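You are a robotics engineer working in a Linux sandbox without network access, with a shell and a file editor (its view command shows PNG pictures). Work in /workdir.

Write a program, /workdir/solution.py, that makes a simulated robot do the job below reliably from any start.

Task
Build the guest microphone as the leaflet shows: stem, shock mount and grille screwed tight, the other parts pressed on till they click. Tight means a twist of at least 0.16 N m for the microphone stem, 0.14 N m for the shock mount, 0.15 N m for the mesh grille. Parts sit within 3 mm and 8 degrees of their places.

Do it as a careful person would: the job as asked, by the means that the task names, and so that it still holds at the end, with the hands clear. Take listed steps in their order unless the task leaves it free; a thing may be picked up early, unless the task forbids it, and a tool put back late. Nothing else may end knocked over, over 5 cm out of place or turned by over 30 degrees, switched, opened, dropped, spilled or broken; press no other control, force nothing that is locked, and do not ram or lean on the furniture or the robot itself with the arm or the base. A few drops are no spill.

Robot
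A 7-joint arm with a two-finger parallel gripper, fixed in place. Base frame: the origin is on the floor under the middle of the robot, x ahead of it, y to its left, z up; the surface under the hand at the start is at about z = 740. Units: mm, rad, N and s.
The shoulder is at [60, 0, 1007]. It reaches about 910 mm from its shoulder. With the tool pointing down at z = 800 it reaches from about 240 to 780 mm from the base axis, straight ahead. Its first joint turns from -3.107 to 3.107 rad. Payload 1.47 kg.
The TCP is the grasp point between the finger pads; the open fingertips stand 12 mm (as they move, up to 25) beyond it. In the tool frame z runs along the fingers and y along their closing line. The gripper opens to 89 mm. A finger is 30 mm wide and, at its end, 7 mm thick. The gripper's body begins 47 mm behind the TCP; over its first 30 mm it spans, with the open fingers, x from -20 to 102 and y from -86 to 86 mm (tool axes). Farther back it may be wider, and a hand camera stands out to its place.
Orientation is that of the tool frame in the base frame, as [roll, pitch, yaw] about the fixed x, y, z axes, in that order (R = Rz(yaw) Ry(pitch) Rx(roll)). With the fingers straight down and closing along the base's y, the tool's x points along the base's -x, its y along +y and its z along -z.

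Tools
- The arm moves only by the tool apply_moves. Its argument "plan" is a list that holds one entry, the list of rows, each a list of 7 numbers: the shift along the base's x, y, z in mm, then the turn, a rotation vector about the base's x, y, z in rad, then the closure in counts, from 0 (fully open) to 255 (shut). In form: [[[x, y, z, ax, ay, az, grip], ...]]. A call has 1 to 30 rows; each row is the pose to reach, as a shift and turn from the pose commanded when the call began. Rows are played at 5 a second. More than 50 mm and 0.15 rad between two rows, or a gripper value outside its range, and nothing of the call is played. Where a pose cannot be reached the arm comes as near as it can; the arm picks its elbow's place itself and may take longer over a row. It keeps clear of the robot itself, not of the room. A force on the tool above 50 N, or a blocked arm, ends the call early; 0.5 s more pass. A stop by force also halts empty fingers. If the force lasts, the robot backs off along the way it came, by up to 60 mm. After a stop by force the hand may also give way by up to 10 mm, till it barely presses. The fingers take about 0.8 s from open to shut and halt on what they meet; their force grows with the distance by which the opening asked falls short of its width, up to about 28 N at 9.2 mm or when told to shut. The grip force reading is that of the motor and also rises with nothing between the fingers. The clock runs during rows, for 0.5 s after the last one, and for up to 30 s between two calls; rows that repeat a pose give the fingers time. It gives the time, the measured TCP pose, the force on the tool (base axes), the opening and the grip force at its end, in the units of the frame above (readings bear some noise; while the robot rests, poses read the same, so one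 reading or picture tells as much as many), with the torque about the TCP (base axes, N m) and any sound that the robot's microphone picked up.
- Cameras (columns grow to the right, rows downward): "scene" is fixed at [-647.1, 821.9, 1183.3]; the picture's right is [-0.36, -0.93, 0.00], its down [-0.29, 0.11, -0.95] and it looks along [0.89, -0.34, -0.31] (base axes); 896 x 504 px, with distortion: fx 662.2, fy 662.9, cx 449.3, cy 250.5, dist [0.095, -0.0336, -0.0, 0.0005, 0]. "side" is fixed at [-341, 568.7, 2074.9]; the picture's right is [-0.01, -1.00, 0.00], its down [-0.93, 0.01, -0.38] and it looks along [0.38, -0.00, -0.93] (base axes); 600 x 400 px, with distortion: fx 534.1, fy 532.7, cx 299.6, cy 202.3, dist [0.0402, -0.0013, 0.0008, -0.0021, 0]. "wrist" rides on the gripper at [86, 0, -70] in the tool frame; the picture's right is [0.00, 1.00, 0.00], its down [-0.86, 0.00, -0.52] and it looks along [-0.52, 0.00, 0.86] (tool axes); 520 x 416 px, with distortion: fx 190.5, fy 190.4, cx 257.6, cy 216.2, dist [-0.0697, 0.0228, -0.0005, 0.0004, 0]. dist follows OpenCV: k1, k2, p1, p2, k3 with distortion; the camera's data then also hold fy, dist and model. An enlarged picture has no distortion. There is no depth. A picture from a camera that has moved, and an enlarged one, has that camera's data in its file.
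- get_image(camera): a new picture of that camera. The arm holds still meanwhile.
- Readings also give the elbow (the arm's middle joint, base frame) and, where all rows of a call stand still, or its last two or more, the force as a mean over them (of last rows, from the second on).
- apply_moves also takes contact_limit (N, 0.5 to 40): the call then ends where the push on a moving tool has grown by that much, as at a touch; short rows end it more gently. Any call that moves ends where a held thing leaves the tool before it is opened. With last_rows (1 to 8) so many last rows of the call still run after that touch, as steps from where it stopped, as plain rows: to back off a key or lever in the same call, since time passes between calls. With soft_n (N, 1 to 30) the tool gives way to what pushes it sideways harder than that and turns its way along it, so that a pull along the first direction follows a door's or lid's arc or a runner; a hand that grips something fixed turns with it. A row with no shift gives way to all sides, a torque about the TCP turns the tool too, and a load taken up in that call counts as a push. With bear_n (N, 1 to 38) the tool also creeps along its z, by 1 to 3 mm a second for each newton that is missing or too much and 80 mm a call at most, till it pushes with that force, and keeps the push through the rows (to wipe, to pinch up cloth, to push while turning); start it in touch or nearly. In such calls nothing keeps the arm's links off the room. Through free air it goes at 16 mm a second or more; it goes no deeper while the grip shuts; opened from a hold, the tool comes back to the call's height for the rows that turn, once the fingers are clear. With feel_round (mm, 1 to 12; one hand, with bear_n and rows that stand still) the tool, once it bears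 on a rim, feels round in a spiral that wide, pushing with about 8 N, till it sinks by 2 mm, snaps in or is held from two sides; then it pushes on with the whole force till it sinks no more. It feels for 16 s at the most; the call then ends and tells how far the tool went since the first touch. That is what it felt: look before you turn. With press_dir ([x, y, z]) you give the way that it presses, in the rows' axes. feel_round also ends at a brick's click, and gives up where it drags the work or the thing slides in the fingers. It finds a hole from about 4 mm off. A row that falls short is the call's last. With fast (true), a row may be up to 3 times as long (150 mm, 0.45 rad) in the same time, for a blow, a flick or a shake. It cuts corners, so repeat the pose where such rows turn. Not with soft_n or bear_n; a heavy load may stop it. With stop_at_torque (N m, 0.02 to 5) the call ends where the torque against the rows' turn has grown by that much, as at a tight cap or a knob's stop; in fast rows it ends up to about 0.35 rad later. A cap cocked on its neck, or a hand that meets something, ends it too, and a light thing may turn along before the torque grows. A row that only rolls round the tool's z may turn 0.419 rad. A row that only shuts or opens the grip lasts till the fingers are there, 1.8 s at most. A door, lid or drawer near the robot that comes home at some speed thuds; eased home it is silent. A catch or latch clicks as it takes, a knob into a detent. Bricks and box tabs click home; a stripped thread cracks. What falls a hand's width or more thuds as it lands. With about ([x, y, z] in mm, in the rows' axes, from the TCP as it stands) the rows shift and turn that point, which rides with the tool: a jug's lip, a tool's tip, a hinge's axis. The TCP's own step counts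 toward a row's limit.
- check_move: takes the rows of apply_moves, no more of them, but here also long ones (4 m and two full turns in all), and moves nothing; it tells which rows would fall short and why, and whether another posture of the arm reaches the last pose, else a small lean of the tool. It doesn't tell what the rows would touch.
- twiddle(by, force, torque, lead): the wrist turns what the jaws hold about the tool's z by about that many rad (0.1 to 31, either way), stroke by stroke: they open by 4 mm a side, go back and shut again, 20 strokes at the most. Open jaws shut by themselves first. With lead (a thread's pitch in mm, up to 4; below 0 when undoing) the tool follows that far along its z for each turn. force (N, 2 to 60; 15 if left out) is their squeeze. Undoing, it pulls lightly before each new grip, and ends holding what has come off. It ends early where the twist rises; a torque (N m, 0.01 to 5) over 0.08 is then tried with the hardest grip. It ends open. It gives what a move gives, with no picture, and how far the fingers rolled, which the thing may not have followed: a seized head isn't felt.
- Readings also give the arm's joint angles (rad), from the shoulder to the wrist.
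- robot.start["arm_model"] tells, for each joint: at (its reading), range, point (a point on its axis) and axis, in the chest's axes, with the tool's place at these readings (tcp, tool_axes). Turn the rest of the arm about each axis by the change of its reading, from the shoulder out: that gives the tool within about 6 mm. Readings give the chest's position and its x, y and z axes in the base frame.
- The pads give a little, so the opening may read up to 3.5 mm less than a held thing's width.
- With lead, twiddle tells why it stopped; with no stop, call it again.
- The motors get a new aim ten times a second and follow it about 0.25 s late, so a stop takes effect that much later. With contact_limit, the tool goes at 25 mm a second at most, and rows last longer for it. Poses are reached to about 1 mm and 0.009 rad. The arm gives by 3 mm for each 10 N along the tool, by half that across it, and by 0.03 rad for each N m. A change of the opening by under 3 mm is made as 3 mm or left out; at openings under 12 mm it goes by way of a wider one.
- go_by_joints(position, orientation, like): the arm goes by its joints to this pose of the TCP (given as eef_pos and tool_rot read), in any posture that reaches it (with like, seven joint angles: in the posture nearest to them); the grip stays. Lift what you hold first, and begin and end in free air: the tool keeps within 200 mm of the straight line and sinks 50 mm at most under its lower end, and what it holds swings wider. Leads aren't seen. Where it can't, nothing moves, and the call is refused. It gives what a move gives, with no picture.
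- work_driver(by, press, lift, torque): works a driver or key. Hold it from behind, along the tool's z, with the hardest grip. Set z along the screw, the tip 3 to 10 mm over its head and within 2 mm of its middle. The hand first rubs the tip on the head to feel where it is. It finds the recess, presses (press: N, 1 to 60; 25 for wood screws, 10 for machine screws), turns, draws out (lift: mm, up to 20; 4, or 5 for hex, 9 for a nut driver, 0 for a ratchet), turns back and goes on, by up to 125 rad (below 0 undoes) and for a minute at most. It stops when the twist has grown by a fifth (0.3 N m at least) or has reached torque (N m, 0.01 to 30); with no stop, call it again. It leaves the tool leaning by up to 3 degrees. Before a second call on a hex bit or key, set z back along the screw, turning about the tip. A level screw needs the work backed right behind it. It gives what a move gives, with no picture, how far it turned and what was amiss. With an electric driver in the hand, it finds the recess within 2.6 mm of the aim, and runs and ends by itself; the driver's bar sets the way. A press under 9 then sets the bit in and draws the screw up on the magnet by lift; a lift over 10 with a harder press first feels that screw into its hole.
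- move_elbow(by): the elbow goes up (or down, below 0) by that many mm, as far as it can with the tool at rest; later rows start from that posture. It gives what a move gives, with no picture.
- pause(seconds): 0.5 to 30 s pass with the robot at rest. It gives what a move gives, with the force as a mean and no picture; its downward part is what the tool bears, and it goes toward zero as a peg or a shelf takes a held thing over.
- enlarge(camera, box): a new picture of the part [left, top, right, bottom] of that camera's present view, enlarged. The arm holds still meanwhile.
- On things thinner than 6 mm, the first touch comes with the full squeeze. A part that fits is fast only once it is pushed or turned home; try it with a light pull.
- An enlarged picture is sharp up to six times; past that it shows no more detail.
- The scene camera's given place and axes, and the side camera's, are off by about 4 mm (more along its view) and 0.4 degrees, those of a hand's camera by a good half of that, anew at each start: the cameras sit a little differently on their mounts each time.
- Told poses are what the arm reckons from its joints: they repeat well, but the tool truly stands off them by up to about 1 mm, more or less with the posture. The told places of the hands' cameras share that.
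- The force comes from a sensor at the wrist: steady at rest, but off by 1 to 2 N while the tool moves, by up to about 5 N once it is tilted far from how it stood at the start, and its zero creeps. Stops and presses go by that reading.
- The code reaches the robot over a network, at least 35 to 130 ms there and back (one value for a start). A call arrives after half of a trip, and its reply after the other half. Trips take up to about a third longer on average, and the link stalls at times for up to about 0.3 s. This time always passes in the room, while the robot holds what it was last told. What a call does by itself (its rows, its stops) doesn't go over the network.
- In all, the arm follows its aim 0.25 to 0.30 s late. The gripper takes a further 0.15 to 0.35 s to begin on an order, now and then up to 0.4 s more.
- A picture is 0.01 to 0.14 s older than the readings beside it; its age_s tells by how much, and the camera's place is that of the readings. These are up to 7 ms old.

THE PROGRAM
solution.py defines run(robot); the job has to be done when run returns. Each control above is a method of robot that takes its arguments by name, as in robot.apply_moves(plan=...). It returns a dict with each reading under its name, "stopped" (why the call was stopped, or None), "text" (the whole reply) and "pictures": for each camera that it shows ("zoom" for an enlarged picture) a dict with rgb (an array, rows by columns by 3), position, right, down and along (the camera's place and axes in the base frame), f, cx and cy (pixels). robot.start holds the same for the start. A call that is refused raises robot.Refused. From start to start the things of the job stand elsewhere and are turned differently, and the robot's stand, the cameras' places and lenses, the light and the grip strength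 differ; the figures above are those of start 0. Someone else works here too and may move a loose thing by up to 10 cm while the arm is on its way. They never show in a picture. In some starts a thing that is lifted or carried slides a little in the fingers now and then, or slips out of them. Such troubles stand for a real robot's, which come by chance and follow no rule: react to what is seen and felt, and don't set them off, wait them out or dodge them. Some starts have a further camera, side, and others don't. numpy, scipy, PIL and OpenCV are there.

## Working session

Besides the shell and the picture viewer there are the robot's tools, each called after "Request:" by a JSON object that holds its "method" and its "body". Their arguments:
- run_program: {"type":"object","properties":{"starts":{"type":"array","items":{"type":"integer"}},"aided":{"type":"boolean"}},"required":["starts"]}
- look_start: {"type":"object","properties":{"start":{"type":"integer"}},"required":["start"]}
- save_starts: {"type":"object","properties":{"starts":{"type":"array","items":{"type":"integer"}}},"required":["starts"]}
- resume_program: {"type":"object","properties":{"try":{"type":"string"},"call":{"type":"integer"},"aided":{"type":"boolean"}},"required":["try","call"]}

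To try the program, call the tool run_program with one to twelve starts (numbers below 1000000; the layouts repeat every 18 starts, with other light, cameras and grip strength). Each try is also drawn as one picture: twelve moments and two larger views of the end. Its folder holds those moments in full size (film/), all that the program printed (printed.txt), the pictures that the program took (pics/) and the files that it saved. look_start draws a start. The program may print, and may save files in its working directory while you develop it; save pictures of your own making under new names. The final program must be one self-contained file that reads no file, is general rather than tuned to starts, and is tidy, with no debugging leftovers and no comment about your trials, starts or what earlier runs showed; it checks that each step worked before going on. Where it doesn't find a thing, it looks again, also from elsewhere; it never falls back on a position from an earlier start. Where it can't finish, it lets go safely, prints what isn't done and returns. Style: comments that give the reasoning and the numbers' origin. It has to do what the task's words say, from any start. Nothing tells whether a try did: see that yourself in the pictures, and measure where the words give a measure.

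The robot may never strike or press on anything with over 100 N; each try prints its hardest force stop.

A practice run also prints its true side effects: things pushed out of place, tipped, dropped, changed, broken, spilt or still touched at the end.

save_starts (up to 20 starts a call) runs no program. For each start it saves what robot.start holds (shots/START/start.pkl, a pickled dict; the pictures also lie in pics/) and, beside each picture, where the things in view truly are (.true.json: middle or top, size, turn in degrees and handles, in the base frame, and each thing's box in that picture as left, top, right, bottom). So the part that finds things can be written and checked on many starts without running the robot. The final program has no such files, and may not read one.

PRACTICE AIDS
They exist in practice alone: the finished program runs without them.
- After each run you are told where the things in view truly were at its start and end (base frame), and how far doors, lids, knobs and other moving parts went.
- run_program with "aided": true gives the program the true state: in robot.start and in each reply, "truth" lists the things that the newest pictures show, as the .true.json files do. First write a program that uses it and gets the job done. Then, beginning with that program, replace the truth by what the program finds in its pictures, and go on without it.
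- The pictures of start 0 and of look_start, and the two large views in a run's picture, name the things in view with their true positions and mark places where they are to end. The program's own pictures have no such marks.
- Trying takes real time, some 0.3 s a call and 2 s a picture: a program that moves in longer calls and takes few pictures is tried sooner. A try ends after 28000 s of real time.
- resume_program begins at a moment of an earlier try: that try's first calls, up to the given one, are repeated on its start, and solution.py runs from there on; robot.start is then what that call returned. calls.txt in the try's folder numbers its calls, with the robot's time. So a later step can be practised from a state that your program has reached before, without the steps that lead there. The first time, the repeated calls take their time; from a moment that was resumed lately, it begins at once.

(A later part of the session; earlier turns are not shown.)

```bash
cd /workdir; cat src/c_arm.py
```

```text
# ----------------------------------------------------------------------------------------------
# The arm
# ----------------------------------------------------------------------------------------------

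FULL_OPENING = 89.0
FINGER_HALF_WIDTH = 15.0
HAND_DOWN = turned(EY, np.pi)  # fingers down; the camera is on the -x side and looks along +x
SAFE_Z = 1040.0  # TCP height at which the fingertips pass 10 mm or more over the leaflet


def tip_reach(opening):
    """How far the fingertips stand beyond the TCP: 12 mm open, 25 shut, on 55 mm links."""
    return np.sqrt(55.0 ** 2 - (opening / 2 - 9.0) ** 2) - 30.0


def box_points(x, y, z, spacing):
    """Points on the faces of a box with the given ranges."""
    axes = [np.linspace(a, b, int(np.ceil(abs(b - a) / spacing)) + 1) for a, b in (x, y, z)]
    points = grid(*axes)
    return points[np.any((points == points.min(0)) | (points == points.max(0)), axis=1)]


def gripper_pieces(opening):
    """The gripper's outside in the tool frame, from the data sheet and from pictures of it."""
    tip, pad = tip_reach(opening), opening / 2
    width = (-FINGER_HALF_WIDTH, FINGER_HALF_WIDTH)
    finger = np.concatenate([box_points(width, (pad, pad + 7), (tip - 16, tip), 8),
                             box_points(width, (pad, pad + 14), (tip - 60, tip - 28), 16)])
    knuckle = box_points((-12, 12), (pad + 14, pad + 42), (-90, tip - 60), 24)
    palm = box_points((-24, 24), (-48, 48), (-75, -47), 24)
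    return [finger, finger * [1, -1, 1], knuckle, knuckle * [1, -1, 1], palm]


def hand_points(opening):
    return np.concatenate([
        *gripper_pieces(opening),
        box_points((-38, 38), (-52, 52), (-150, -95), 28),  # housing
        box_points((-38, 38), (-58, 58), (-200, -170), 39),  # flange and its plug
        box_points((72, 104), (-17, 17), (-102, -60), 17),  # camera
        box_points((50, 80), (-15, 15), (-135, -115), 30),  # its bracket
    ])


LINK_RADII = np.array([55.0] * 7 + [60, 55, 48])
# A mast stands on the robot at about (-105, 170). The upper arm meets it with the first joint at
# 1.85, and turns of the hand can add 0.3 to what is planned.
MAST_SIDE = 1.55


class Kinematics:
    """The arm's joints, for many poses at once, with the elbow upright (third joint at zero)."""

    def __init__(self, start):
        model = start["arm_model"]
        chest = pose(start["chest position"])
        chest[:3, :3] = np.transpose(start["chest axes"])
        tool = pose(model["tcp"])
        tool[:3, :3] = np.transpose(model["tool_axes"])
        self.tool = chest @ tool
        self.readings = np.array(model["at"])
        self.points = carry(chest, np.array(model["point"]))
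        self.axes = unit(np.array(model["axis"]) @ chest[:3, :3].T)
        # Plans stay off the stops, the stretched elbow and the straight wrist (sixth joint at
        # zero), where the wrist would flip.
        self.low, self.high = (np.array(model["range"]) + [0.08, -0.08]).T
        self.low[3], self.low[5] = 0.45, 0.25

    def forward(self, joints):
        """Tool poses, and a point and the direction of each joint's axis."""
        frame = np.tile(np.eye(4), (len(joints), 1, 1))
        points, axes = [], []
        for point, axis, change in zip(self.points, self.axes, (joints - self.readings).T):
            points.append(carry(frame, point[None])[:, 0])
            axes.append(frame[:, :3, :3] @ axis)
            frame = frame @ pose(point) @ turned(axis, change) @ pose(-point)
        return frame @ self.tool, np.stack(points, axis=1), np.stack(axes, axis=1)

    def follow(self, tools, seed):
        """Joint angles near the seed for each tool pose (damped least squares), and which fit."""
        joints = np.array(np.broadcast_to(seed, (len(tools), 7)))
        joints[:, 0] += joints[:, 2]
        joints[:, 2] = 0
        scale = np.array([1 / 300] * 3 + [1] * 3)  # 300 mm weigh as much as a radian
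        active = np.arange(len(tools))
        for _ in range(40):
            reached, points, axes = self.forward(joints[active])
            error = step_between(reached, tools[active]) * scale
            far = length(error) > 5e-4
            if not far.any():
                return joints, np.ones(len(tools), bool)
            levers = np.cross(axes, place_of(reached)[:, None] - points)
            jacobian = (np.concatenate([levers, axes], axis=2) * scale)[far]
            jacobian[:, 2] = 0
            normal = jacobian @ np.swapaxes(jacobian, 1, 2) + 1e-3 * np.eye(7)
            change = np.linalg.solve(normal, jacobian @ error[far, :, None])[..., 0]
            active = active[far]
            joints[active] += change / np.maximum(1, np.abs(change).max(1, keepdims=True) / 0.4)
        return joints, ~np.isin(np.arange(len(tools)), active)

    def solve(self, tools):
        """Joint angles for each tool pose, and which of them are usable."""
        away = place_of(tools) - 250 * axis_of(tools) - self.points[0]  # shoulder to wrist
        seed = np.tile([0.0, 0.3, 0.0, 1.7, 0.0, 1.2, 0.0], (len(tools), 1))
        seed[:, 0] = np.arctan2(away[:, 1], away[:, 0])
        seed[:, 6] = wrapped(seed[:, 0] - heading_of(tools))
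        joints, fits = self.follow(tools, seed)
        joints[:, [0, 4, 6]] = wrapped(joints[:, [0, 4, 6]])
        return joints, fits & np.all((joints > self.low) & (joints < self.high), axis=1)

    def link_centres(self, joints):
        """Centres of balls that hold the forearm, the elbow and the wrist."""
        tools, points, axes = self.forward(joints)
        forearm = [points[:, 5] - axes[:, 4] * back for back in range(0, 350, 57)]
        return np.stack(forearm + [points[:, 3], points[:, 6],
                                   place_of(tools) - 240 * axis_of(tools)], axis=1)


class Arm:
    """Moves the hand through what is known of the room, and keeps the last readings."""

    def __init__(self, robot, room):
        self.robot, self.room = robot, room
        self.kinematics = Kinematics(robot.start)
        self.asked_opening = FULL_OPENING
        self.held = None  # the part in the fingers
        self.hold = None  # its pose in the tool frame
        self.held_width = 0.0
        self.clicks = 0  # heard so far
        self.read(robot.start)

    def read(self, reply):
        self.reply = reply
        turn = Rotation.from_euler("xyz", reply["tool_rot"]).as_rotvec()
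        self.tool = pose(reply["eef_pos"], turn)
        self.joints = np.array(reply["joint angles"])
        self.opening = reply["gripper_width"]
        self.clicks += any(sound in str(reply.get("heard")) for sound in ("snap", "click"))
        if self.held:
            self.held.pose = self.tool @ self.hold

    def take_hold(self, part, hold):
        self.held, self.hold = part, hold
        part.pose = self.tool @ hold

    def play(self, steps, **options):
        """Runs rows (shift and turn from here) and tells whether a stop ended them."""
        closure = np.clip(255 * (1 - self.asked_opening / FULL_OPENING), 0, 255)
        rows = [[*map(float, step), float(closure)] for step in steps]
        try:
            self.read(self.robot.apply_moves(plan=[rows], **options))
        except self.robot.Refused as refusal:
            raise Setback(f"a move was refused ({refusal})") from refusal
        stop = self.reply["stopped"] or ""
        if self.held and self.opening < self.held_width / 2:
            self.held = None
            raise Slipped("it slipped out of the fingers")
        if self.held and "left the tool" in stop:
            raise Slipped("the pads no longer feel it")
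        if "robot's body" in stop:
            raise Cramped("the arm came too near the robot's body")
        if "passed its limit" in stop or "blocked" in stop:
            raise Setback("the hand met something")
        return bool(stop)

    def set_opening(self, opening):
        self.asked_opening = min(opening, FULL_OPENING)
        self.play(np.zeros((1, 6)))

    def relax(self):
        """Lets the hand give way till it no longer presses on anything."""
        self.play(np.zeros((8, 6)), soft_n=1)

    def right_elbow(self, slack):
        """The elbow drifts aside as the hand turns. Past the slack (mm), it is put upright."""
        joints, _ = self.kinematics.follow(self.tool[None], self.joints)
        if length(self.kinematics.forward(joints)[1][0, 3] - self.reply["elbow"]) > slack:
            with suppress(self.robot.Refused):
                self.read(self.robot.move_elbow(by=80))

    def glide(self, *legs):
        """Runs along chains of close poses, easing off at the end of each chain."""
        path, stalls = np.concatenate([self._eased(leg) for leg in legs]), 0
        while len(path):
            if stalls or len(path) > 8:
                self.right_elbow(15 if self.joints[0] > MAST_SIDE - 0.2 else 45)
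            steps = step_between(self.tool, path[:30 if not stalls else 2])
            # Rotation vectors jump at half a turn, so a call ends short of that.
            count = int(np.argmax(np.append(length(steps[:, 3:]) > 2.4, True)))
            try:
                self.play(steps[:count])
            except Cramped:  # go on from there in short calls, with the elbow raised between them
                stalls += 1
                if stalls > 2:
                    raise
                left = step_between(self.tool, path[:count])
                path = path[np.argmin(length(left[:, :3]) + 300 * length(left[:, 3:])):]
                continue
            if length(place_of(self.tool) - place_of(path[count - 1])) > 12:
                raise Setback("the arm fell short of its aim")
            path = path[count:]

    @staticmethod
    def _eased(leg):
        steps = step_between(leg[:-1], leg[1:])
        # A row may go 50 mm and 0.15 rad; the rest is room for the arm's lag.
        cost = np.maximum(length(steps[:, :3]) / 45, length(steps[:, 3:]) / 0.115) + 1e-9
        along = np.append(0, np.cumsum(cost))
        paces = np.array([0.5] + [1.0] * max(0, int(np.ceil(along[-1] - 1.3))) + [0.6, 0.2])
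        marks = np.interp(np.cumsum(paces) / paces.sum() * along[-1], along, np.arange(len(leg)))
        index = np.minimum(marks.astype(int), len(steps) - 1)
        return stepped(leg[index], steps[index] * (marks - index)[:, None])

    def slide(self, target):
        """A straight move."""
        self.glide(np.stack([self.tool, target]))

    def feel(self, target, pace=20.0, force=3.5):
        """A straight move, by pace mm a row, that ends at a touch; tells whether it did.

        The force reads up to 2 N off on the move, so a lighter touch could not be trusted.
        """
        step = step_between(self.tool, target)
        count = int(np.clip(np.ceil(max(length(step[:3]) / pace, length(step[3:]) / 0.1)), 1, 30))
        return self.play(np.outer(np.arange(1, count + 1) / count, step), contact_limit=force)

    def moving_points(self):
        points = hand_points(self.opening)
        if self.held:
            shape = self.held.shape
            points = np.r_[points, carry(self.hold, np.r_[shape.extremes, shape.spots[:100]])]
        return points

    def gaps(self, tools, joints, points, ignore=()):
        """For each pose: the gaps between things and the arm, which carries these points in its
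        tool frame, and the arm's least height over the table."""
        room, ignore = self.room, (*ignore, self.held)
        links, hand = self.kinematics.link_centres(joints), carry(tools, points)
        column = length(hand[..., :2] - self.kinematics.points[0, :2]) - 75  # the arm's own foot
        gaps = np.c_[room.distance(links, ignore, horizon=90) - LINK_RADII,
                     np.minimum(room.distance(hand, ignore), column)]
        return gaps, np.minimum((room.height(links) - LINK_RADII).min(1), room.height(hand).min(1))

    def ranked(self, paths, points, margin, ignore=(), merits=0.0):
        """Of short paths (a stack of stacks of poses), those that the arm can follow with a
        margin to all things. First come those with most air round them and least travel."""
        keep = np.flatnonzero(self.room.height(carry(paths, points)).min(axis=(1, 2)) > 1.5)
        if len(keep):
            joints, usable = self.kinematics.solve(paths[keep].reshape(-1, 4, 4))
            usable = usable.reshape(len(keep), -1).all(1)
            keep, joints = keep[usable], joints.reshape(len(keep), -1, 7)[usable]
        if not len(keep):
            return paths[keep]
        gaps, heights = self.gaps(paths[keep].reshape(-1, 4, 4), joints.reshape(-1, 7), points, ignore)
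        gaps, heights = gaps.reshape(len(keep), -1), heights.reshape(len(keep), -1)
        free = (gaps.min(1) > margin) & (heights.min(1) > 1.5)
        cost = (np.sqrt(((30 - gaps).clip(0) ** 2).sum(1)) / 10
                + 2 * length(joints[:, 0] - self.joints)
                + 10 * (np.abs(joints[..., 6]).max(1) - 2.4).clip(0)  # the last joint near its stop
                + 60 * (joints[..., 0].max(1) - MAST_SIDE).clip(0)
                - np.broadcast_to(merits, len(paths))[keep])
        return paths[keep[free][np.argsort(cost[free])]]

    def climb(self, tool, joints, points, inward):
        """The way up from a pose, perhaps sloping towards the robot, as far as it is in reach
        and has 12 mm of air (or, less a little, as much as at its foot). Gives poses and joints."""
        slope = UP + inward * unit((self.kinematics.points[0] - place_of(tool)) * (1, 1, 0))
        tools = shifted(tool, np.outer(np.arange(0, 460, 10), slope))
        joints, fits = self.kinematics.follow(tools, joints)
        gaps = self.gaps(tools, joints, points)[0].min(1)
        good = fits & (joints[:, 3] > 0.4) & (gaps >= min(12, gaps[0] - 2))
        count = 1 + np.argmin(np.append(good[1:], False))
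        return tools[:count], joints[:count]

    def route(self, target):
        """Legs of the lowest free way to a pose: up, across by the joints, down. Or None."""
        kinematics, points = self.kinematics, self.moving_points()
        ends = (self.tool, self.joints), (target, kinematics.solve(target[None])[0][0])
        lowest = min(self.tool[2, 3], target[2, 3])
        for slopes in product((0, 0.7), repeat=2):
            climbs = [self.climb(*end, points, slope) for end, slope in zip(ends, slopes)]
            for level in lowest + np.arange(0, 400, 30):
                (up, first), (down, last) = (
                    (tools[:count], joints[count - 1]) for tools, joints in climbs
                    for count in [max(1, np.sum(tools[:, 2, 3] < level + 5))])
                middle = np.linspace(first, last, int(np.abs(last - first).max() / 0.03) + 2)
                across = kinematics.forward(middle)[0]
                # Across, the hand keeps 18 mm of air (less only near an end that has less), and
                # stays over the height of loose parts, since one may have been moved unseen.
                gaps, heights = self.gaps(across, middle, points)
                gaps, way = gaps.min(1), np.abs(middle - first).max(1)
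                needed = np.minimum(gaps[0] - 1 + 25 * way, gaps[-1] - 1 + 25 * (way[-1] - way))
                if np.all(gaps >= np.clip(needed, 3, 18)) and heights.min() > 64:
                    across[0], across[-1] = up[-1], down[-1]
                    return [leg for leg in (up, across, down[::-1]) if len(leg) > 1]
        return None

    def allows(self, poses):
        """Asks the robot whether it can follow these poses without meeting itself."""
        rows, turn = [], np.zeros(3)
        for step in step_between(self.tool, poses):  # past half a turn, keep the way round
            ways = step[3:] + np.outer((0, -2 * np.pi), unit(step[3:]))
            turn = ways[np.argmin(length(ways - turn))]
            rows.append([*map(float, step[:3]), *map(float, turn), 0.0])
        try:
            return "fall short" not in self.robot.check_move(plan=[rows])["text"]
        except self.robot.Refused:
            return False

    def go_to_first(self, paths):
        """Goes to the start of the first of these paths to which there is a way; gives that path,
        or None."""
        for path in paths[:8]:
            legs = self.route(path[0])
            if legs:
                way = np.concatenate(legs)
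                if self.allows(np.r_[way[np.linspace(0, len(way) - 1, 16).astype(int)], path]):
                    self.glide(*legs)
                    return path
        return None
```

```bash
cd /workdir; cat src/f_job.py
```

```text
# ----------------------------------------------------------------------------------------------
# The job
# ----------------------------------------------------------------------------------------------

STANDOFF = 70.0  # the hand stops this far back from a grip, to look once more
HOVER = 45.0  # from this far over its entry, a held part does not hide what it goes on
ROLL_LIMIT = 2.7  # strokes stay 0.35 rad short of the last joint's stops
TURNS = 3  # of each thread
DOWNWARD = [0, 0, -1]
# Angles between the fingers and a part's axis, the handiest first. Over 0 the camera is towards
# the part's top; at 65 a lying part is taken with little lean, and stood up with the hand clear.
SLANTS = np.radians([0, -10, -20, -30, 15, 30, 40, 65, 78, 90, -90, 115, 140, 155])


def holds_of(part):
    """Poses that the part may have in the tool frame, each with the width between the pads."""
    spins = (0.5,) if part.round else (0.5, -0.5)
    for width, waist in ((part.width, part.waist), *part.other_grips):
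        for slant, reach, higher, spin in product(SLANTS, (12, 8.5, 5), (0, 4), spins):
            hold = (pose(UP * (tip_reach(width) - reach)) @ turned(EY, np.pi - slant)
                    @ pose(-UP * (waist + higher)) @ turned(UP, np.pi * spin))
            if part.shape.distance(hold, hand_points(width + 3), 5).min() > 0.5:
                yield hold, width


def alike(part, frame):
    """The poses in which the part looks as it does in this one."""
    if not part.round:
        return frame[None]
    level = np.cross(UP, axis_of(frame)) @ frame[:3, :3]  # as x lies in a grip from above
    return frame @ turned(UP, np.arctan2(level[1], level[0]) + full_circle(32))


def backed(tools, distances):
    """Each tool pose, drawn back along its fingers by each of the distances."""
    return tools[:, None] @ pose(-np.outer(distances, UP))


def raised(tools, heights):
    return shifted(tools[:, None], np.outer(heights, UP))


def open_hand(width, gap):
    """The hand opened round a width, as far forward as its tips come when they shut on it."""
    opening = width + 2 * gap
    return hand_points(opening) + UP * max(0, tip_reach(width) - tip_reach(opening))


class Builder:
    def __init__(self, robot):
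        self.room = Room()
        self.arm = Arm(robot, self.room)
        self.eyes = Eyes(robot, self.arm, self.room)
        self.tries = 0  # to put the part on with the present grip

    # Planning

    def grip_paths(self, part, hold, width, gap):
        """Ways down to the part for this hold, each ending with the lift."""
        tools = alike(part, part.pose) @ inv(hold)
        paths = np.concatenate([backed(tools, (STANDOFF, 40, 15, 0)), raised(tools, [STANDOFF])], 1)
        lean = np.pi - tilt_of(tools)
        return self.arm.ranked(paths[lean < 0.9], open_hand(width, gap), 0.7 * gap,
                               merits=-20 * lean[lean < 0.9])

    def seat_paths(self, part, hold, width):
        """Ways down to the part's place for this hold, each ending with the retreat."""
        tools = alike(part, self.room.home(part)) @ pose(UP * part.rest) @ inv(hold)
        paths = np.concatenate([raised(tools, (part.entry - part.rest + HOVER, 20, 0)),
                                backed(tools, (30, STANDOFF))], 1)
        return self.arm.ranked(paths, open_hand(width, 5), 2.0, ignore=[part])

    def parking_paths(self, part, hold, width):
        """Ways to set the part down on free board: upright if the hold allows that, else lying
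        with its top away from the robot, which is how it is best taken up again."""
        room = self.room
        spots = carry(room.board.pose, grid(np.arange(-240, 241, 40), np.arange(-80, 81, 40), [25]))
        air = room.distance(spots, ignore=[part], horizon=80)
        reach = length(spots[:, :2] - self.arm.kinematics.points[0, :2])
        merits = air.clip(0, 80) / 2 - np.abs(reach - 480) / 10
        best = [index for index in np.argsort(-merits) if air[index] > part.shape.radius + 8][:12]
        spots, merits = spots[best], merits[best]
        outward = pose(spots, np.outer(np.arctan2(spots[:, 1], spots[:, 0]), UP))[:, None]
        lying = turned(UP, np.linspace(-1.5, 1.5, 7)) @ turned(EY, np.pi / 2)
        both_ways_up = lying[:, None] @ turned(UP, np.array([0.5, -0.5]) * np.pi)
        for turns in (turned(UP, full_circle(16)), both_ways_up):
            poses = room.settled(part.shape, outward @ stances(part.shape, turns))
            tools = poses.reshape(-1, 4, 4) @ inv(hold)
            paths = np.concatenate([raised(tools, (STANDOFF, 30, 0)), backed(tools, [STANDOFF])], 1)
            paths = self.arm.ranked(paths, open_hand(width, 5), 6, ignore=[part],
                                    merits=np.repeat(merits, poses.shape[1]))
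            if len(paths):
                break
        return paths

    def approach(self, part):
        """Opens the hand and brings it before the part, with the handiest hold that can put the
        part on, or else with one that can set it down better. Gives the grip's pose."""
        arm = self.arm
        for onward, gap, (hold, width) in product((self.seat_paths, self.parking_paths), (8, 4),
                                                  holds_of(part)):
            paths = self.grip_paths(part, hold, width, gap)
            if len(paths) and len(onward(part, hold, width)):
                arm.set_opening(width + 2 * gap)
                path = arm.go_to_first(paths)
                if path is not None:
                    return path[3], hold, width
        raise Setback("the hand can't get at it")

    # Taking and leaving

    def pick(self, part):
        arm, eyes = self.arm, self.eyes
        grip, hold, width = self.approach(part)
        part.pose = grip @ hold
        if not eyes.check(part, eyes.look_at(part), (0.7, 0.7, 0.2, 0.005, 0.005, 0.01)):
            raise Setback("it is no longer where it was")
        grip = part.pose @ inv(hold)
        arm.slide(grip @ pose(-UP * (STANDOFF - 10)))
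        arm.feel(grip @ pose(-UP * 6))
        if length(place_of(arm.tool) - place_of(grip)) > 9:
            raise Setback("the fingers touched something on the way down")
        arm.feel(grip, pace=2.5)
        arm.set_opening(part.squeeze)
        if not (part.squeeze or width) - 5 < arm.opening < width + 2.5:  # pads give by 3.5 mm
            raise Setback(f"the fingers closed to {arm.opening:.0f} mm instead of on it")
        # The pads have centred it, but along them it is where it was seen.
        off = step_between(hold, inv(arm.tool) @ part.pose) * (1, 0, 1, 0, 1, 0)
        arm.take_hold(part, stepped(hold, off))
        arm.held_width, self.tries = width, 0
        if not self.lift():
            raise Setback("it is caught on something")

    def lift(self):
        """Raises the hand by 40 mm, pulling only lightly; tells whether it came."""
        arm, start = self.arm, self.arm.tool
        return not (arm.feel(shifted(start, UP * 6), pace=1.5, force=6)
                    or arm.feel(shifted(start, UP * 40), force=8))

    def let_go(self):
        """Opens the fingers by 5 mm a side and draws them back along their length."""
        arm = self.arm
        arm.held = None
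        arm.set_opening(max(arm.held_width, arm.opening) + 10)
        arm.slide(arm.tool @ pose(-UP * STANDOFF))

    def park(self, part):
        """Sets the held part down on the board."""
        arm = self.arm
        path = arm.go_to_first(self.parking_paths(part, arm.hold, arm.held_width))
        if path is None:
            raise Setback("there is no room to set it down")
        place = path[2] @ arm.hold
        self.eyes.check_hold([self.eyes.look_at(part)])
        tool = place @ inv(arm.hold)
        arm.slide(shifted(tool, UP * (STANDOFF - 10)))
        if not arm.feel(shifted(tool, UP * 8)):
            arm.feel(shifted(tool, -UP * 6), pace=1.5)
        self.let_go()

    # Putting a part on

    def sight_seat(self, part, whole_foot):
        """Measures, in the same pictures, the held part and what it is to go on. Gives the tool's
        pose in which the part is home."""
        room, eyes = self.room, self.eyes
        ends = np.stack([place_of(room.home(part)) + UP * part.entry, place_of(part.pose)])
        close = eyes.zoom(ends.mean(0), length(ends[1] - ends[0]) / 3 + 32)
        if not eyes.check_hold([close, eyes.look_at(part)]):
            raise Setback("it does not sit in the fingers as it was taken")
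        if whole_foot:
            there = eyes.check(room.foot, eyes.look_at(room.foot), 2 * LEVEL_SPREAD, if_hidden=True)
            room.place_foot(room.foot.pose if there else None)
            if not there:
                raise Setback("the foot is no longer where it was")
        # The nearest edges tell best where the mouth is: shift the foot to agree with them.
        below = copy([room.foot, *(room.built if part.round else [])][-1])
        before = place_of(below.pose)
        eyes.check(below, close, (0.5, 0.5, 0, 0, 0, 0))
        room.place_foot(shifted(room.foot.pose, place_of(below.pose) - before))
        homes = alike(part, room.home(part))
        home = homes[np.argmin(length(step_between(part.pose, homes)[:, 3:]))]
        return home @ inv(self.arm.hold)

    def over_seat(self, part):
        """How far the part's underside is above its place."""
        return part.pose[2, 3] - self.room.home(part)[2, 3]

    def insert(self, part):
        """Lowers the held part onto its stud or into its socket, as far as it goes by itself."""
        arm = self.arm
        self.tries += 1
        if arm.go_to_first(self.seat_paths(part, arm.hold, arm.held_width)) is None:
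            raise Setback("there is no way to its place")
        for height, whole_foot in ((12, True), (3, False)):
            tool = self.sight_seat(part, whole_foot)
            change = step_between(arm.tool, tool)
            if length(change[:2]) > 15 or length(change[3:]) > 0.2:  # more than the plan allows for
                raise Setback("it has shifted in the fingers")
            arm.slide(shifted(tool, UP * (part.entry + height)))
        arm.slide(shifted(tool, UP * (part.entry + 3)))  # once more, to take up the arm's play
        if part.squeeze:
            # Squeezed, the foam binds on the grille: it is set on in a loose grip, and slides down
            # when that opens.
            with suppress(Slipped):
                arm.set_opening(part.width - 3)
                arm.feel(shifted(tool, UP * (part.entry - 10)), pace=1.0, force=1.5)
            self.let_go()
            part.pose = shifted(self.room.home(part), UP * part.rest)
            return
        if not arm.feel(shifted(tool, -UP * 4), pace=1.5):
            self.room.place_foot(None)
            raise Setback("it met nothing where its place was")
        # Any rim that it can land on lies 4.5 mm or more over its rest.
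        touch, slack = self.over_seat(part), 2.5
        if touch > part.rest + slack and part.round:
            arm.play(np.zeros((3, 6)), bear_n=8, feel_round=4, press_dir=DOWNWARD)
            slack += 2 * (touch - self.over_seat(part) > 2.5)  # it was felt to sink
            touch = self.over_seat(part)
            arm.relax()
        if touch > part.rest + slack:
            raise Setback("it did not go on")

    def is_on(self, part):
        """Whether the part is on its place, fast or not. Its height is seen to about 3 mm."""
        off = place_of(part.pose) - place_of(self.room.home(part))
        highest = part.entry if part.squeeze else part.rest + 3.5
        return length(off[:2]) < 4 and -5 < off[2] < highest and tilt_of(part.pose) < 0.14

    def confirm(self, part):
        if not self.eyes.check(part, self.eyes.look_at(part), (0.7, 0.7, 1.5, 0.01, 0.01, 0.01)):
            raise Setback("it is not to be seen on its place")
        if not self.is_on(part):
            raise Setback("it does not sit on its place")

    def come_over(self, part, opening, tips):
        """Brings the fingers over a part that is on its place, along its axis, and checks that it
        is there. Gives the tool's pose with the fingertips at a height over its underside."""
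        arm = self.arm
        place = place_of(part.pose) + UP * (tips + tip_reach(opening))
        tools = pose(place, np.outer(full_circle(16), UP)) @ HAND_DOWN
        arm.set_opening(opening)
        path = arm.go_to_first(
            arm.ranked(raised(tools, (STANDOFF, 30, 0)), hand_points(opening), 2, ignore=[part]))
        if path is None:
            raise Setback("the hand can't get over it")
        before = place_of(part.pose)
        self.confirm(part)
        return shifted(path[-1], (place_of(part.pose) - before) * (1, 1, 0))

    # Making it fast

    def free_roll(self, part):
        """The widest range of the last joint through which the hand can roll where it is."""
        arm = self.arm
        angles = np.linspace(-ROLL_LIMIT, ROLL_LIMIT, 37)
        tools = arm.tool @ turned(UP, angles - arm.joints[6])
        joints = np.tile(arm.joints, (len(angles), 1))
        free = arm.gaps(tools, joints, hand_points(part.width + 10), [part])[0].min(1) > 2
        here = np.argmin(np.abs(angles - arm.joints[6]))
        run = angles[free & (np.cumsum(~free) == np.cumsum(~free)[here])]
        if len(run) < 6:
            raise Setback("there is no room to turn it")
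        return run[0], run[-1]

    def roll(self, angle, pace, lead=0.0, **options):
        """Rolls the hand clockwise, following a thread down; tells whether a stop ended that."""
        count = int(np.ceil(abs(angle) / pace))
        angles = np.arange(1, count + 1) / count * angle
        return self.arm.play(np.outer(angles, [0, 0, -lead / (2 * np.pi), 0, 0, -1]), **options)

    def screw(self, part):
        """Turns the part home, stroke by stroke, and on till the twist is well over the mark."""
        arm = self.arm
        tips = part.waist - 12
        if arm.held and tilt_of(arm.hold) > np.pi - 0.1:
            arm.held = None
        else:
            if arm.held:
                self.let_go()
            if arm.feel(self.come_over(part, part.width + 12, tips + 1)):
                raise Setback("the fingers touched something on the way down")
        first, last = self.free_roll(part)
        axis, arm.held_width = place_of(arm.tool) * (1, 1, 0), part.width
        turned_by, creep, twists = 0.0, 0, [0.0]
        while turned_by < 2 * np.pi * (TURNS + 2):
            arm.set_opening(part.width + 10)
            while arm.joints[6] > first + 0.15:
                self.roll(max(first - arm.joints[6], -2.9), 0.4)
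            left = max(0, TURNS - turned_by / (2 * np.pi)) * part.lead
            height = self.room.home(part)[2, 3] + left + tips + tip_reach(part.width)
            arm.slide(pose(axis + UP * height, UP * (heading_of(arm.tool) + np.pi)) @ HAND_DOWN)
            unloaded = arm.reply["moment"][2]
            arm.set_opening(0)
            if abs(arm.opening - part.width) > 4:
                raise Setback("it is not between the fingers")
            while arm.joints[6] < last - 0.1:
                start, heading = arm.joints[6], heading_of(arm.tool)
                if creep:  # the twist rises over a third of a radian, up to a hard stop
                    self.roll(0.035, 1, part.lead)
                    creep -= 1
                elif self.roll(min(last - start, 2.9), 0.4 if turned_by < 13 else 0.1, part.lead,
                               stop_at_torque=0.08):
                    creep = 8
                turned_by += wrapped(heading - heading_of(arm.tool))
                twists.append(arm.reply["moment"][2] - unloaded)
                if twists[-1] > 0.07:
                    creep = 4
                # Readings scatter by about 0.02 N m, hence two of them and a third to spare.
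                if min(twists[-2:]) > 1.35 * part.twist or twists[-1] > 2.5 * part.twist:
                    self.let_go()
                    return
        raise Setback("it turns without getting tight")

    def bear_down(self, travel):
        """Presses ever harder, up to the most that a push fit needs, while the hand sinks by less
        than the travel; tells whether the part clicked."""
        arm, clicks, top = self.arm, self.arm.clicks, self.arm.tool[2, 3]
        for force in (6, 11, 16, 21, 26, 31):
            arm.play(np.zeros((7, 6)), bear_n=force, soft_n=1, press_dir=DOWNWARD)
            if arm.clicks > clicks or top - arm.tool[2, 3] > travel:
                break
        arm.relax()
        return arm.clicks > clicks

    def press(self, part):
        """Presses the part home: in the grip or, if it slides in that, with the fingertips."""
        arm = self.arm
        if arm.held:
            arm.held = None
            clicked = self.bear_down(part.rest + 1)
            self.let_go()
            if clicked:
                return
        tool = self.come_over(part, part.pin, part.crown)
        depth = self.over_seat(part)
        if not arm.feel(shifted(tool, UP * 6)):
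            arm.feel(shifted(tool, -UP * (depth + 5)), pace=1.5)
        clicked = self.bear_down(depth + 8)
        arm.slide(shifted(arm.tool, UP * STANDOFF))
        if not clicked:
            raise Setback("it did not click")

    # The whole

    def advance(self, part):
        """Takes the part as far as it can be taken in one go; tells whether it is home."""
        arm = self.arm
        if self.room.foot.pose is None or self.eyes.correction is None:
            self.eyes.survey()
        if not arm.held:
            self.eyes.locate(part)
            if not self.is_on(part):
                self.pick(part)
        if arm.held:
            if self.tries >= 2 or not len(self.seat_paths(part, arm.hold, arm.held_width)):
                self.park(part)
                return False
            self.insert(part)
        if part.twist:
            self.screw(part)
        else:
            self.press(part)
        part.pose = self.room.home(part)
        self.confirm(part)
        return True

    def back_off(self):
        """Gets clear after a setback: with the part, unless that is gone or caught."""
        arm, part = self.arm, self.arm.held
        with suppress(Setback):
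            # The opening does not tell whether the foam is still there.
            if part and part.squeeze and not self.eyes.check_hold([self.eyes.look_at(part)]):
                arm.held = None
            if arm.held and self.lift():
                return
            arm.held = None
            arm.set_opening(arm.opening + 12)
            arm.feel(arm.tool @ pose(-UP * 45), force=10)

    def retire(self):
        """Sets down what is still held, and takes the hand clear."""
        for _ in range(3):
            with suppress(Setback):
                if self.arm.held:
                    self.park(self.arm.held)
                self.arm.feel(shifted(self.arm.tool, UP * 40), force=10)
                return

    def install(self, part):
        for _ in range(12):
            try:
                if self.advance(part):
                    self.room.built.append(part)
                    self.room.place_foot(self.room.foot.pose)
                    return
            except Setback as setback:
                print(f"{part.name}: {setback}")
                self.back_off()
        raise Setback(f"the {part.name} could not be put on")


def run(robot):
    builder = Builder(robot)
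    try:
        for part in builder.room.parts:
            builder.install(part)
    except Setback as setback:
        print(f"Stopped: {setback}.")
    builder.retire()
    missing = [part.name for part in builder.room.parts if part not in builder.room.built]
    print(f"Not done: {', '.join(missing)}." if missing else "The microphone is built.")
```

```bash
cd /workdir; cat src/d_vision.py
```

```text
# ----------------------------------------------------------------------------------------------
# Seeing
# ----------------------------------------------------------------------------------------------

# Colours as measured on the things: log of red over green, of blue over green and of brightness,
# each less that of the board in the same light; then the spread of each.
PALETTE = np.array([
    [0.01, 0.00, -0.10, 0.045, 0.03, 0.35],  # BOARD
    [0.47, -0.08, 0.20, 0.035, 0.035, 0.30],  # WOOD
    [0.33, 0.10, 0.15, 0.08, 0.06, 0.35],  # STEEL
    [0.34, 0.14, -0.65, 0.09, 0.05, 0.22],  # BLACK
    [0.33, 0.12, -0.20, 0.06, 0.05, 0.18],  # GREY
    [0.37, 0.09, 0.55, 0.04, 0.05, 0.22],  # WHITE
    [0.06, 0.38, -0.10, 0.07, 0.07, 0.30],  # BLUE
    [0.38, -0.38, -0.10, 0.12, 0.14, 0.40],  # GOLD
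    [0.76, -0.38, 0.00, 0.07, 0.12, 0.25],  # ORANGE
    [0.78, -0.25, -0.65, 0.08, 0.12, 0.20],  # CAVITY
], np.float32)


def camera_pose(picture):
    frame = pose(picture["position"])
    frame[:3, :3] = np.transpose([picture[axis] for axis in ("right", "down", "along")])
    return frame


class View:
    """An enlarged (so undistorted) picture, and the camera's pose."""

    def __init__(self, picture, tint=None):
        # Logarithms make contrasts the same in light and shade; the 20 keeps black's grain down.
        self.logs = cv2.GaussianBlur(np.log(picture["rgb"].astype(np.float32) + 20), (0, 0), 0.9)
        self.focal, self.middle = picture["f"], np.array([picture["cx"], picture["cy"]])
        self.frame = camera_pose(picture)
        self.tint = tint  # the board's colour in this camera

    @cached_property
    def tones(self):
        red, green, blue = np.moveaxis(self.logs, 2, 0)
        return np.dstack([red - green, blue - green, (red + green + blue) / 3])

    @property
    def green(self):
        """The board whatever the colour cast: its red is about 0.33 and its blue 0.17 under."""
        return (self.tones[..., 0] < -0.18) & (self.tones[..., 1] < -0.04)

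    @cached_property
    def likeness(self):
        """For each pixel and colour, how much more it is like that than like the ground."""
        fits = np.dstack([np.exp(-0.5 * (((self.tones - self.tint - row[:3]) / row[3:]) ** 2).sum(2))
                          for row in PALETTE])
        rivals = fits[..., [BOARD, WOOD]].sum(2, keepdims=True) * (np.arange(len(PALETTE)) > WOOD)
        return fits / (fits + rivals + 0.04)

    @property
    def eye(self):
        return place_of(self.frame)

    def local(self, points):
        return (points - self.eye) @ self.frame[:3, :3]

    def pixels(self, points):
        local = self.local(points)
        return self.middle + self.focal * local[..., :2] / np.maximum(local[..., 2:], 1)

    def sample(self, image, pixels):
        """An image's values at a 2-D array of pixels; NaN where they fall outside."""
        return cv2.remap(image, pixels.astype(np.float32), None, cv2.INTER_LINEAR,
                         borderMode=cv2.BORDER_CONSTANT, borderValue=[np.nan] * 4)


def hidden(points, eye, things):
    """Which of the points lie behind these things, as seen from the eye."""
    strides = np.r_[1.5, 3, 5, np.arange(8, 40, 4), np.arange(40, 300, 7)]
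    rays = points[:, None] + unit(eye - points)[:, None] * strides[:, None]
    covered = np.zeros(len(points), bool)
    for thing in things:
        covered |= thing.shape.distance(thing.pose, rays, 0).min(1) < -0.5
    return covered


def visible_edges(thing, view, others):
    """Indices of the edge samples that should show in this view."""
    shape = thing.shape
    towards = unit(carry(inv(thing.pose), view.eye[None]) - shape.edges)
    faces = ((shape.before * towards).sum(1) > 0) * 1 + ((shape.after * towards).sum(1) > 0)
    chosen = np.flatnonzero((faces == 1) | (faces == 2) & shape.marked)
    # Edges that run towards the eye crowd together in the picture: thin them out to match.
    crosswise = np.cumsum(length(np.cross(shape.tangents, towards))[chosen])
    chosen = chosen[np.diff(np.floor(crosswise), prepend=0) > 0]
    return chosen[~hidden(carry(thing.pose, shape.edges[chosen]), view.eye, [thing, *others])]


def edge_misses(view, points, tangents, reach):
    """Looks for the picture's edge within reach (mm) across each of these edge samples.

    Gives for those in the picture: the points, how far off the edge lies (mm), how clear it is
    (0 to 1), and the direction in which the point would have to go.
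    """
    pixels = view.pixels(points)
    along = unit(view.pixels(points + 0.1 * tangents) - pixels)
    across = along[:, ::-1] * [1, -1]
    local = view.local(points)
    per_mm = view.focal / local[:, 2]
    offsets = np.linspace(-1, 1, 25) * np.maximum(reach * per_mm, 2.5)[:, None]
    line = pixels[:, None] + across[:, None] * offsets[..., None]
    along = along * np.maximum(0.6 * per_mm, 1)[:, None]  # a mean over 3 mm evens the mesh out
    slope = sum(side * view.sample(view.logs, line + (side * across + aside * along)[:, None])
                for side in (-1, 1) for aside in range(-2, 3)) / 5
    inside = np.isfinite(slope).all(axis=(1, 2))
    strength = np.nan_to_num(length(slope))
    # Steps of 0.15 (in logs, over 2 px) are well above the board's lines and the wood's grain.
    clear = strength[:, 1:-1] ** 2 / (strength[:, 1:-1] ** 2 + 0.15 ** 2)
    peaks = (strength[:, 1:-1] >= strength[:, :-2]) & (strength[:, 1:-1] > strength[:, 2:])
    nearness = np.exp(-0.7 * np.linspace(-1, 1, 25)[1:-1] ** 2)
    rows, best = np.arange(len(points)), np.argmax(clear * peaks * nearness, axis=1)
    a, b, c = (strength[rows, best + k] for k in range(3))
    between = np.clip(0.5 * (c - a) / np.maximum(2 * b - a - c, 1e-6), -0.5, 0.5)
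    miss = (offsets[rows, best + 1] + between * (offsets[:, 1] - offsets[:, 0])) / per_mm
    way = np.c_[across, -(across * local[:, :2]).sum(1) / local[:, 2]] @ view.frame[:3, :3].T
    return points[inside], miss[inside], (clear * peaks)[rows, best][inside], way[inside]


def fit_edges(thing, views, spread, others=(), reaches=(5, 4, 3, 2, 1.3, 1.3), camera_spread=0):
    """Moves the thing's pose till its edges lie on those of the pictures.

    The spread tells how far it may be off (shift in mm, turn in rad; 0 holds it). With a camera
    spread, the camera's seat on the hand is fitted too and the views are corrected. Gives the
    share of the edges that were found in place (NaN if too few are in view to tell), and the
    correction of the camera.
    """
    spreads = np.r_[spread, np.broadcast_to(camera_spread, 6)]
    moved, correction, support = np.zeros(12), np.eye(4), 0.0
    for reach in reaches:
        rows, misses, clears = [], [], []
        for view in views:
            chosen = visible_edges(thing, view, others)
            if not len(chosen):
                continue
            points, miss, clear, way = edge_misses(
                view, carry(thing.pose, thing.shape.edges[chosen]),
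                thing.shape.tangents[chosen] @ thing.pose[:3, :3].T, reach)
            seen_way = way @ view.frame[:3, :3]
            rows.append(np.c_[way, np.cross(points - thing.centre, way),
                              -seen_way, -np.cross(view.local(points), seen_way)] * spreads)
            misses.append(miss)
            clears.append(clear)
        if sum(map(len, misses)) < 12:
            return np.nan, correction
        rows, misses, clears = map(np.concatenate, (rows, misses, clears))
        step = np.zeros(12)
        for _ in range(4):  # reweighted least squares, so that stray edges count for little
            weights = clears / (1 + ((misses - rows @ step) / (0.3 * reach)) ** 2)
            normal = rows.T @ (rows * weights[:, None]) + np.eye(12)
            step = np.linalg.solve(normal, rows.T @ (weights * misses) - moved)
        support = np.mean(clears * np.exp(-((misses - rows @ step) / 0.8) ** 2))
        moved, step, centre = moved + step, step * spreads, thing.centre
        thing.pose = pose(centre + step[:3], step[3:6]) @ pose(-centre) @ thing.pose
        correction = correction @ pose(step[6:9], step[9:])
        for view in views:
            view.frame = view.frame @ pose(step[6:9], step[9:])
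    return support, correction


def hulls_of(things):
    return [carry(thing.pose, hull) for thing in things for hull in thing.shape.hulls]


def blanked(view, image, hulls):
    """A copy of an image of the view, with NaN where the solids round these point sets show."""
    mask = np.zeros(image.shape[:2], np.uint8)
    for points in hulls:
        points = points[view.local(points)[:, 2] > 10]
        if len(points) > 2:
            cv2.fillConvexPoly(mask, cv2.convexHull(view.pixels(points).astype(np.int32)), 1)
    image = image.astype(np.float32)
    image[cv2.dilate(mask, np.ones((5, 5), np.uint8)) > 0] = np.nan
    return image


def from_above(views, images, height):
    """The images as maps of a level plane; NaN where one does not show it."""
    return np.array([view.sample(image, view.pixels(MAP + UP * height))
                     for view, image in zip(views, images)])


def known_mean(values, weights=1.0, axis=0, slack=1e-6):
    """A weighted mean that passes over NaN; slack pulls it to zero where little is known."""
    weights = weights * np.isfinite(values)
    return (np.nan_to_num(values) * weights).sum(axis) / (weights.sum(axis) + slack)


def green_patch(views):
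    """Pose and size of the rectangle round the largest green patch on the table, or None."""
    maps = from_above(views, [view.green.astype(np.float32) for view in views], BOARD_Z)
    mask = (np.nan_to_num(maps).max(0) > 0.5).astype(np.uint8)
    mask = cv2.morphologyEx(mask, cv2.MORPH_OPEN, np.ones((3, 3), np.uint8))
    count, labels, stats, _ = cv2.connectedComponentsWithStats(mask)
    if count < 2 or stats[1:, cv2.CC_STAT_AREA].max() * CELL ** 2 < 0.1 * BOARD_SIZE.prod():
        return None
    cells = MAP[labels == 1 + np.argmax(stats[1:, cv2.CC_STAT_AREA])]
    middle, size, degrees = cv2.minAreaRect(cells[:, :2].astype(np.float32))
    frame = pose((*middle, TABLE_Z), UP * np.radians(degrees + 90 * (size[0] < size[1])))
    if frame[:2, 1] @ middle < 0:  # its y shall point away from the robot
        frame = frame @ turned(UP, np.pi)
    return frame, np.sort(size)[::-1]


def colour_scores(shape, poses, view, likeness):
    """How well each pose has the thing's colours inside its outline, and not just outside.

    Gives the scores (1 at best) and the share of the thing that the view shows.
    """
    def look_up(points, colours):
        column, row = np.moveaxis(view.pixels(carry(poses, points)).round().astype(int), -1, 0)
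        inside = (row >= 0) & (row < len(likeness)) & (column >= 0) & (column < likeness.shape[1])
        return np.where(inside, likeness[row * inside, column * inside, colours], np.nan)

    towards = unit(carry(inv(poses), view.eye[None])[:, 0] - shape.centre)
    facing = (towards @ shape.normals.T).clip(0)
    within = look_up(shape.spots, shape.colours)
    first = unit(np.cross(towards, (0.8, 0.6, 0.1)))
    outward = (np.cos(full_circle(20))[:, None] * first[:, None]
               + np.sin(full_circle(20))[:, None] * np.cross(towards, first)[:, None])
    halo = shape.extremes[np.argmax(outward @ shape.extremes.T, axis=2)]
    halo = halo + outward * (2.5 + shape.radius / 25)
    sides = np.roll(halo, -1, axis=1) - halo
    around = np.concatenate([look_up(halo + sides * t, -1) for t in (0.1, 0.3, 0.5, 0.7, 0.9)], 1)
    scores = (known_mean(within, facing, axis=1)
              - known_mean(around, np.tile(length(sides), 5), axis=1))
    return scores, known_mean(np.isfinite(within), facing, axis=1)


class Search:
    """Looks for one thing in a set of views, leaving out where some other things show.

    Patches of its colours give places; there each stance is scored by colour, the best are shaken
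    into better poses, and their edges decide.
    """

    def __init__(self, thing, views, room, left_out=()):
        self.thing, self.shape, self.views, self.room = thing, thing.shape, views, room
        self.images = []
        for view in views:  # with a last layer for any of its colours
            any_colour = view.likeness[..., np.unique(self.shape.colours)].max(2)
            image = np.dstack([view.likeness, any_colour])
            self.images.append(blanked(view, image, hulls_of(left_out)))

    def colour(self, poses):
        scores, shares = np.swapaxes([colour_scores(self.shape, poses, view, image)
                                      for view, image in zip(self.views, self.images)], 0, 1)
        return known_mean(scores, shares ** 2, slack=0.1)

    def places(self, allowed):
        """The likeliest of the map's allowed cells: patches of its colours and about its size."""
        height = BOARD_Z + min(self.shape.centre[2], 18)
        layers = [image[..., -1].copy() for image in self.images]
        plan, size = known_mean(from_above(self.views, layers, height)), self.thing.blob / CELL
        blobs = (cv2.GaussianBlur(plan, (0, 0), 0.6 * size)
                 - cv2.GaussianBlur(plan, (0, 0), 1.5 * size))
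        peaks = allowed & (blobs > 0.04) & (blobs == cv2.dilate(blobs, np.ones((7, 7), np.uint8)))
        return MAP[peaks][np.argsort(-blobs[peaks])[:5]]

    def guesses(self, places, offsets):
        """Rough poses at these places: the best standing, lying and upside-down ones."""
        kinds = np.round(tilt_of(self.thing.stances) / (np.pi / 2))
        found = []
        for place in places:
            poses = pose(place + offsets, UP * heading_of(self.room.board.pose))[:, None]
            poses = self.room.settled(self.shape, poses @ self.thing.stances)
            scores = self.colour(poses.reshape(-1, 4, 4)).reshape(poses.shape[:2])
            order = np.argsort(-scores.max(0))
            for kind in np.unique(kinds):
                found += [(scores[:, k].max(), poses[scores[:, k].argmax(), k])
                          for k in order[kinds[order] == kind][:2]]
        found.sort(key=lambda entry: -entry[0])
        return [self.shaken(guess) for score, guess in found[:7] if score > 0.5 * found[0][0]]

    def shaken(self, guess):
        """Moves a pose to the mean of the best of many near ones, in narrowing rounds."""
        random = np.random.default_rng(0)

        def moved(steps):
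            centre = carry(guess, self.shape.centre[None])[0]
            poses = pose(centre + steps[..., :3], steps[..., 3:]) @ pose(-centre) @ guess
            return self.room.settled(self.shape, poses)

        for width in (1, 0.6, 0.3):
            steps = random.normal(size=(100, 6)) * self.thing.shake * width
            guess = moved(steps[np.argsort(-self.colour(moved(steps)))[:12]].mean(0))
        return guess

    def best(self, guesses):
        """The merit (colour score plus share of edges found) and the pose of the best guess."""
        others, results = self.room.known(but=[self.thing]), [(0.0, None)]
        for guess in guesses:
            trial = Thing(self.thing.name, self.shape, pose=guess)
            support, _ = fit_edges(trial, self.views, self.thing.shake, others)
            doubt = 0.1 * (tilt_of(trial.pose) > 2.4)  # parts are seldom left on their heads
            merit = self.colour(trial.pose[None])[0] + np.nan_to_num(support) - doubt
            results.append((merit, trial.pose))
        return max(results, key=lambda result: result[0])
```

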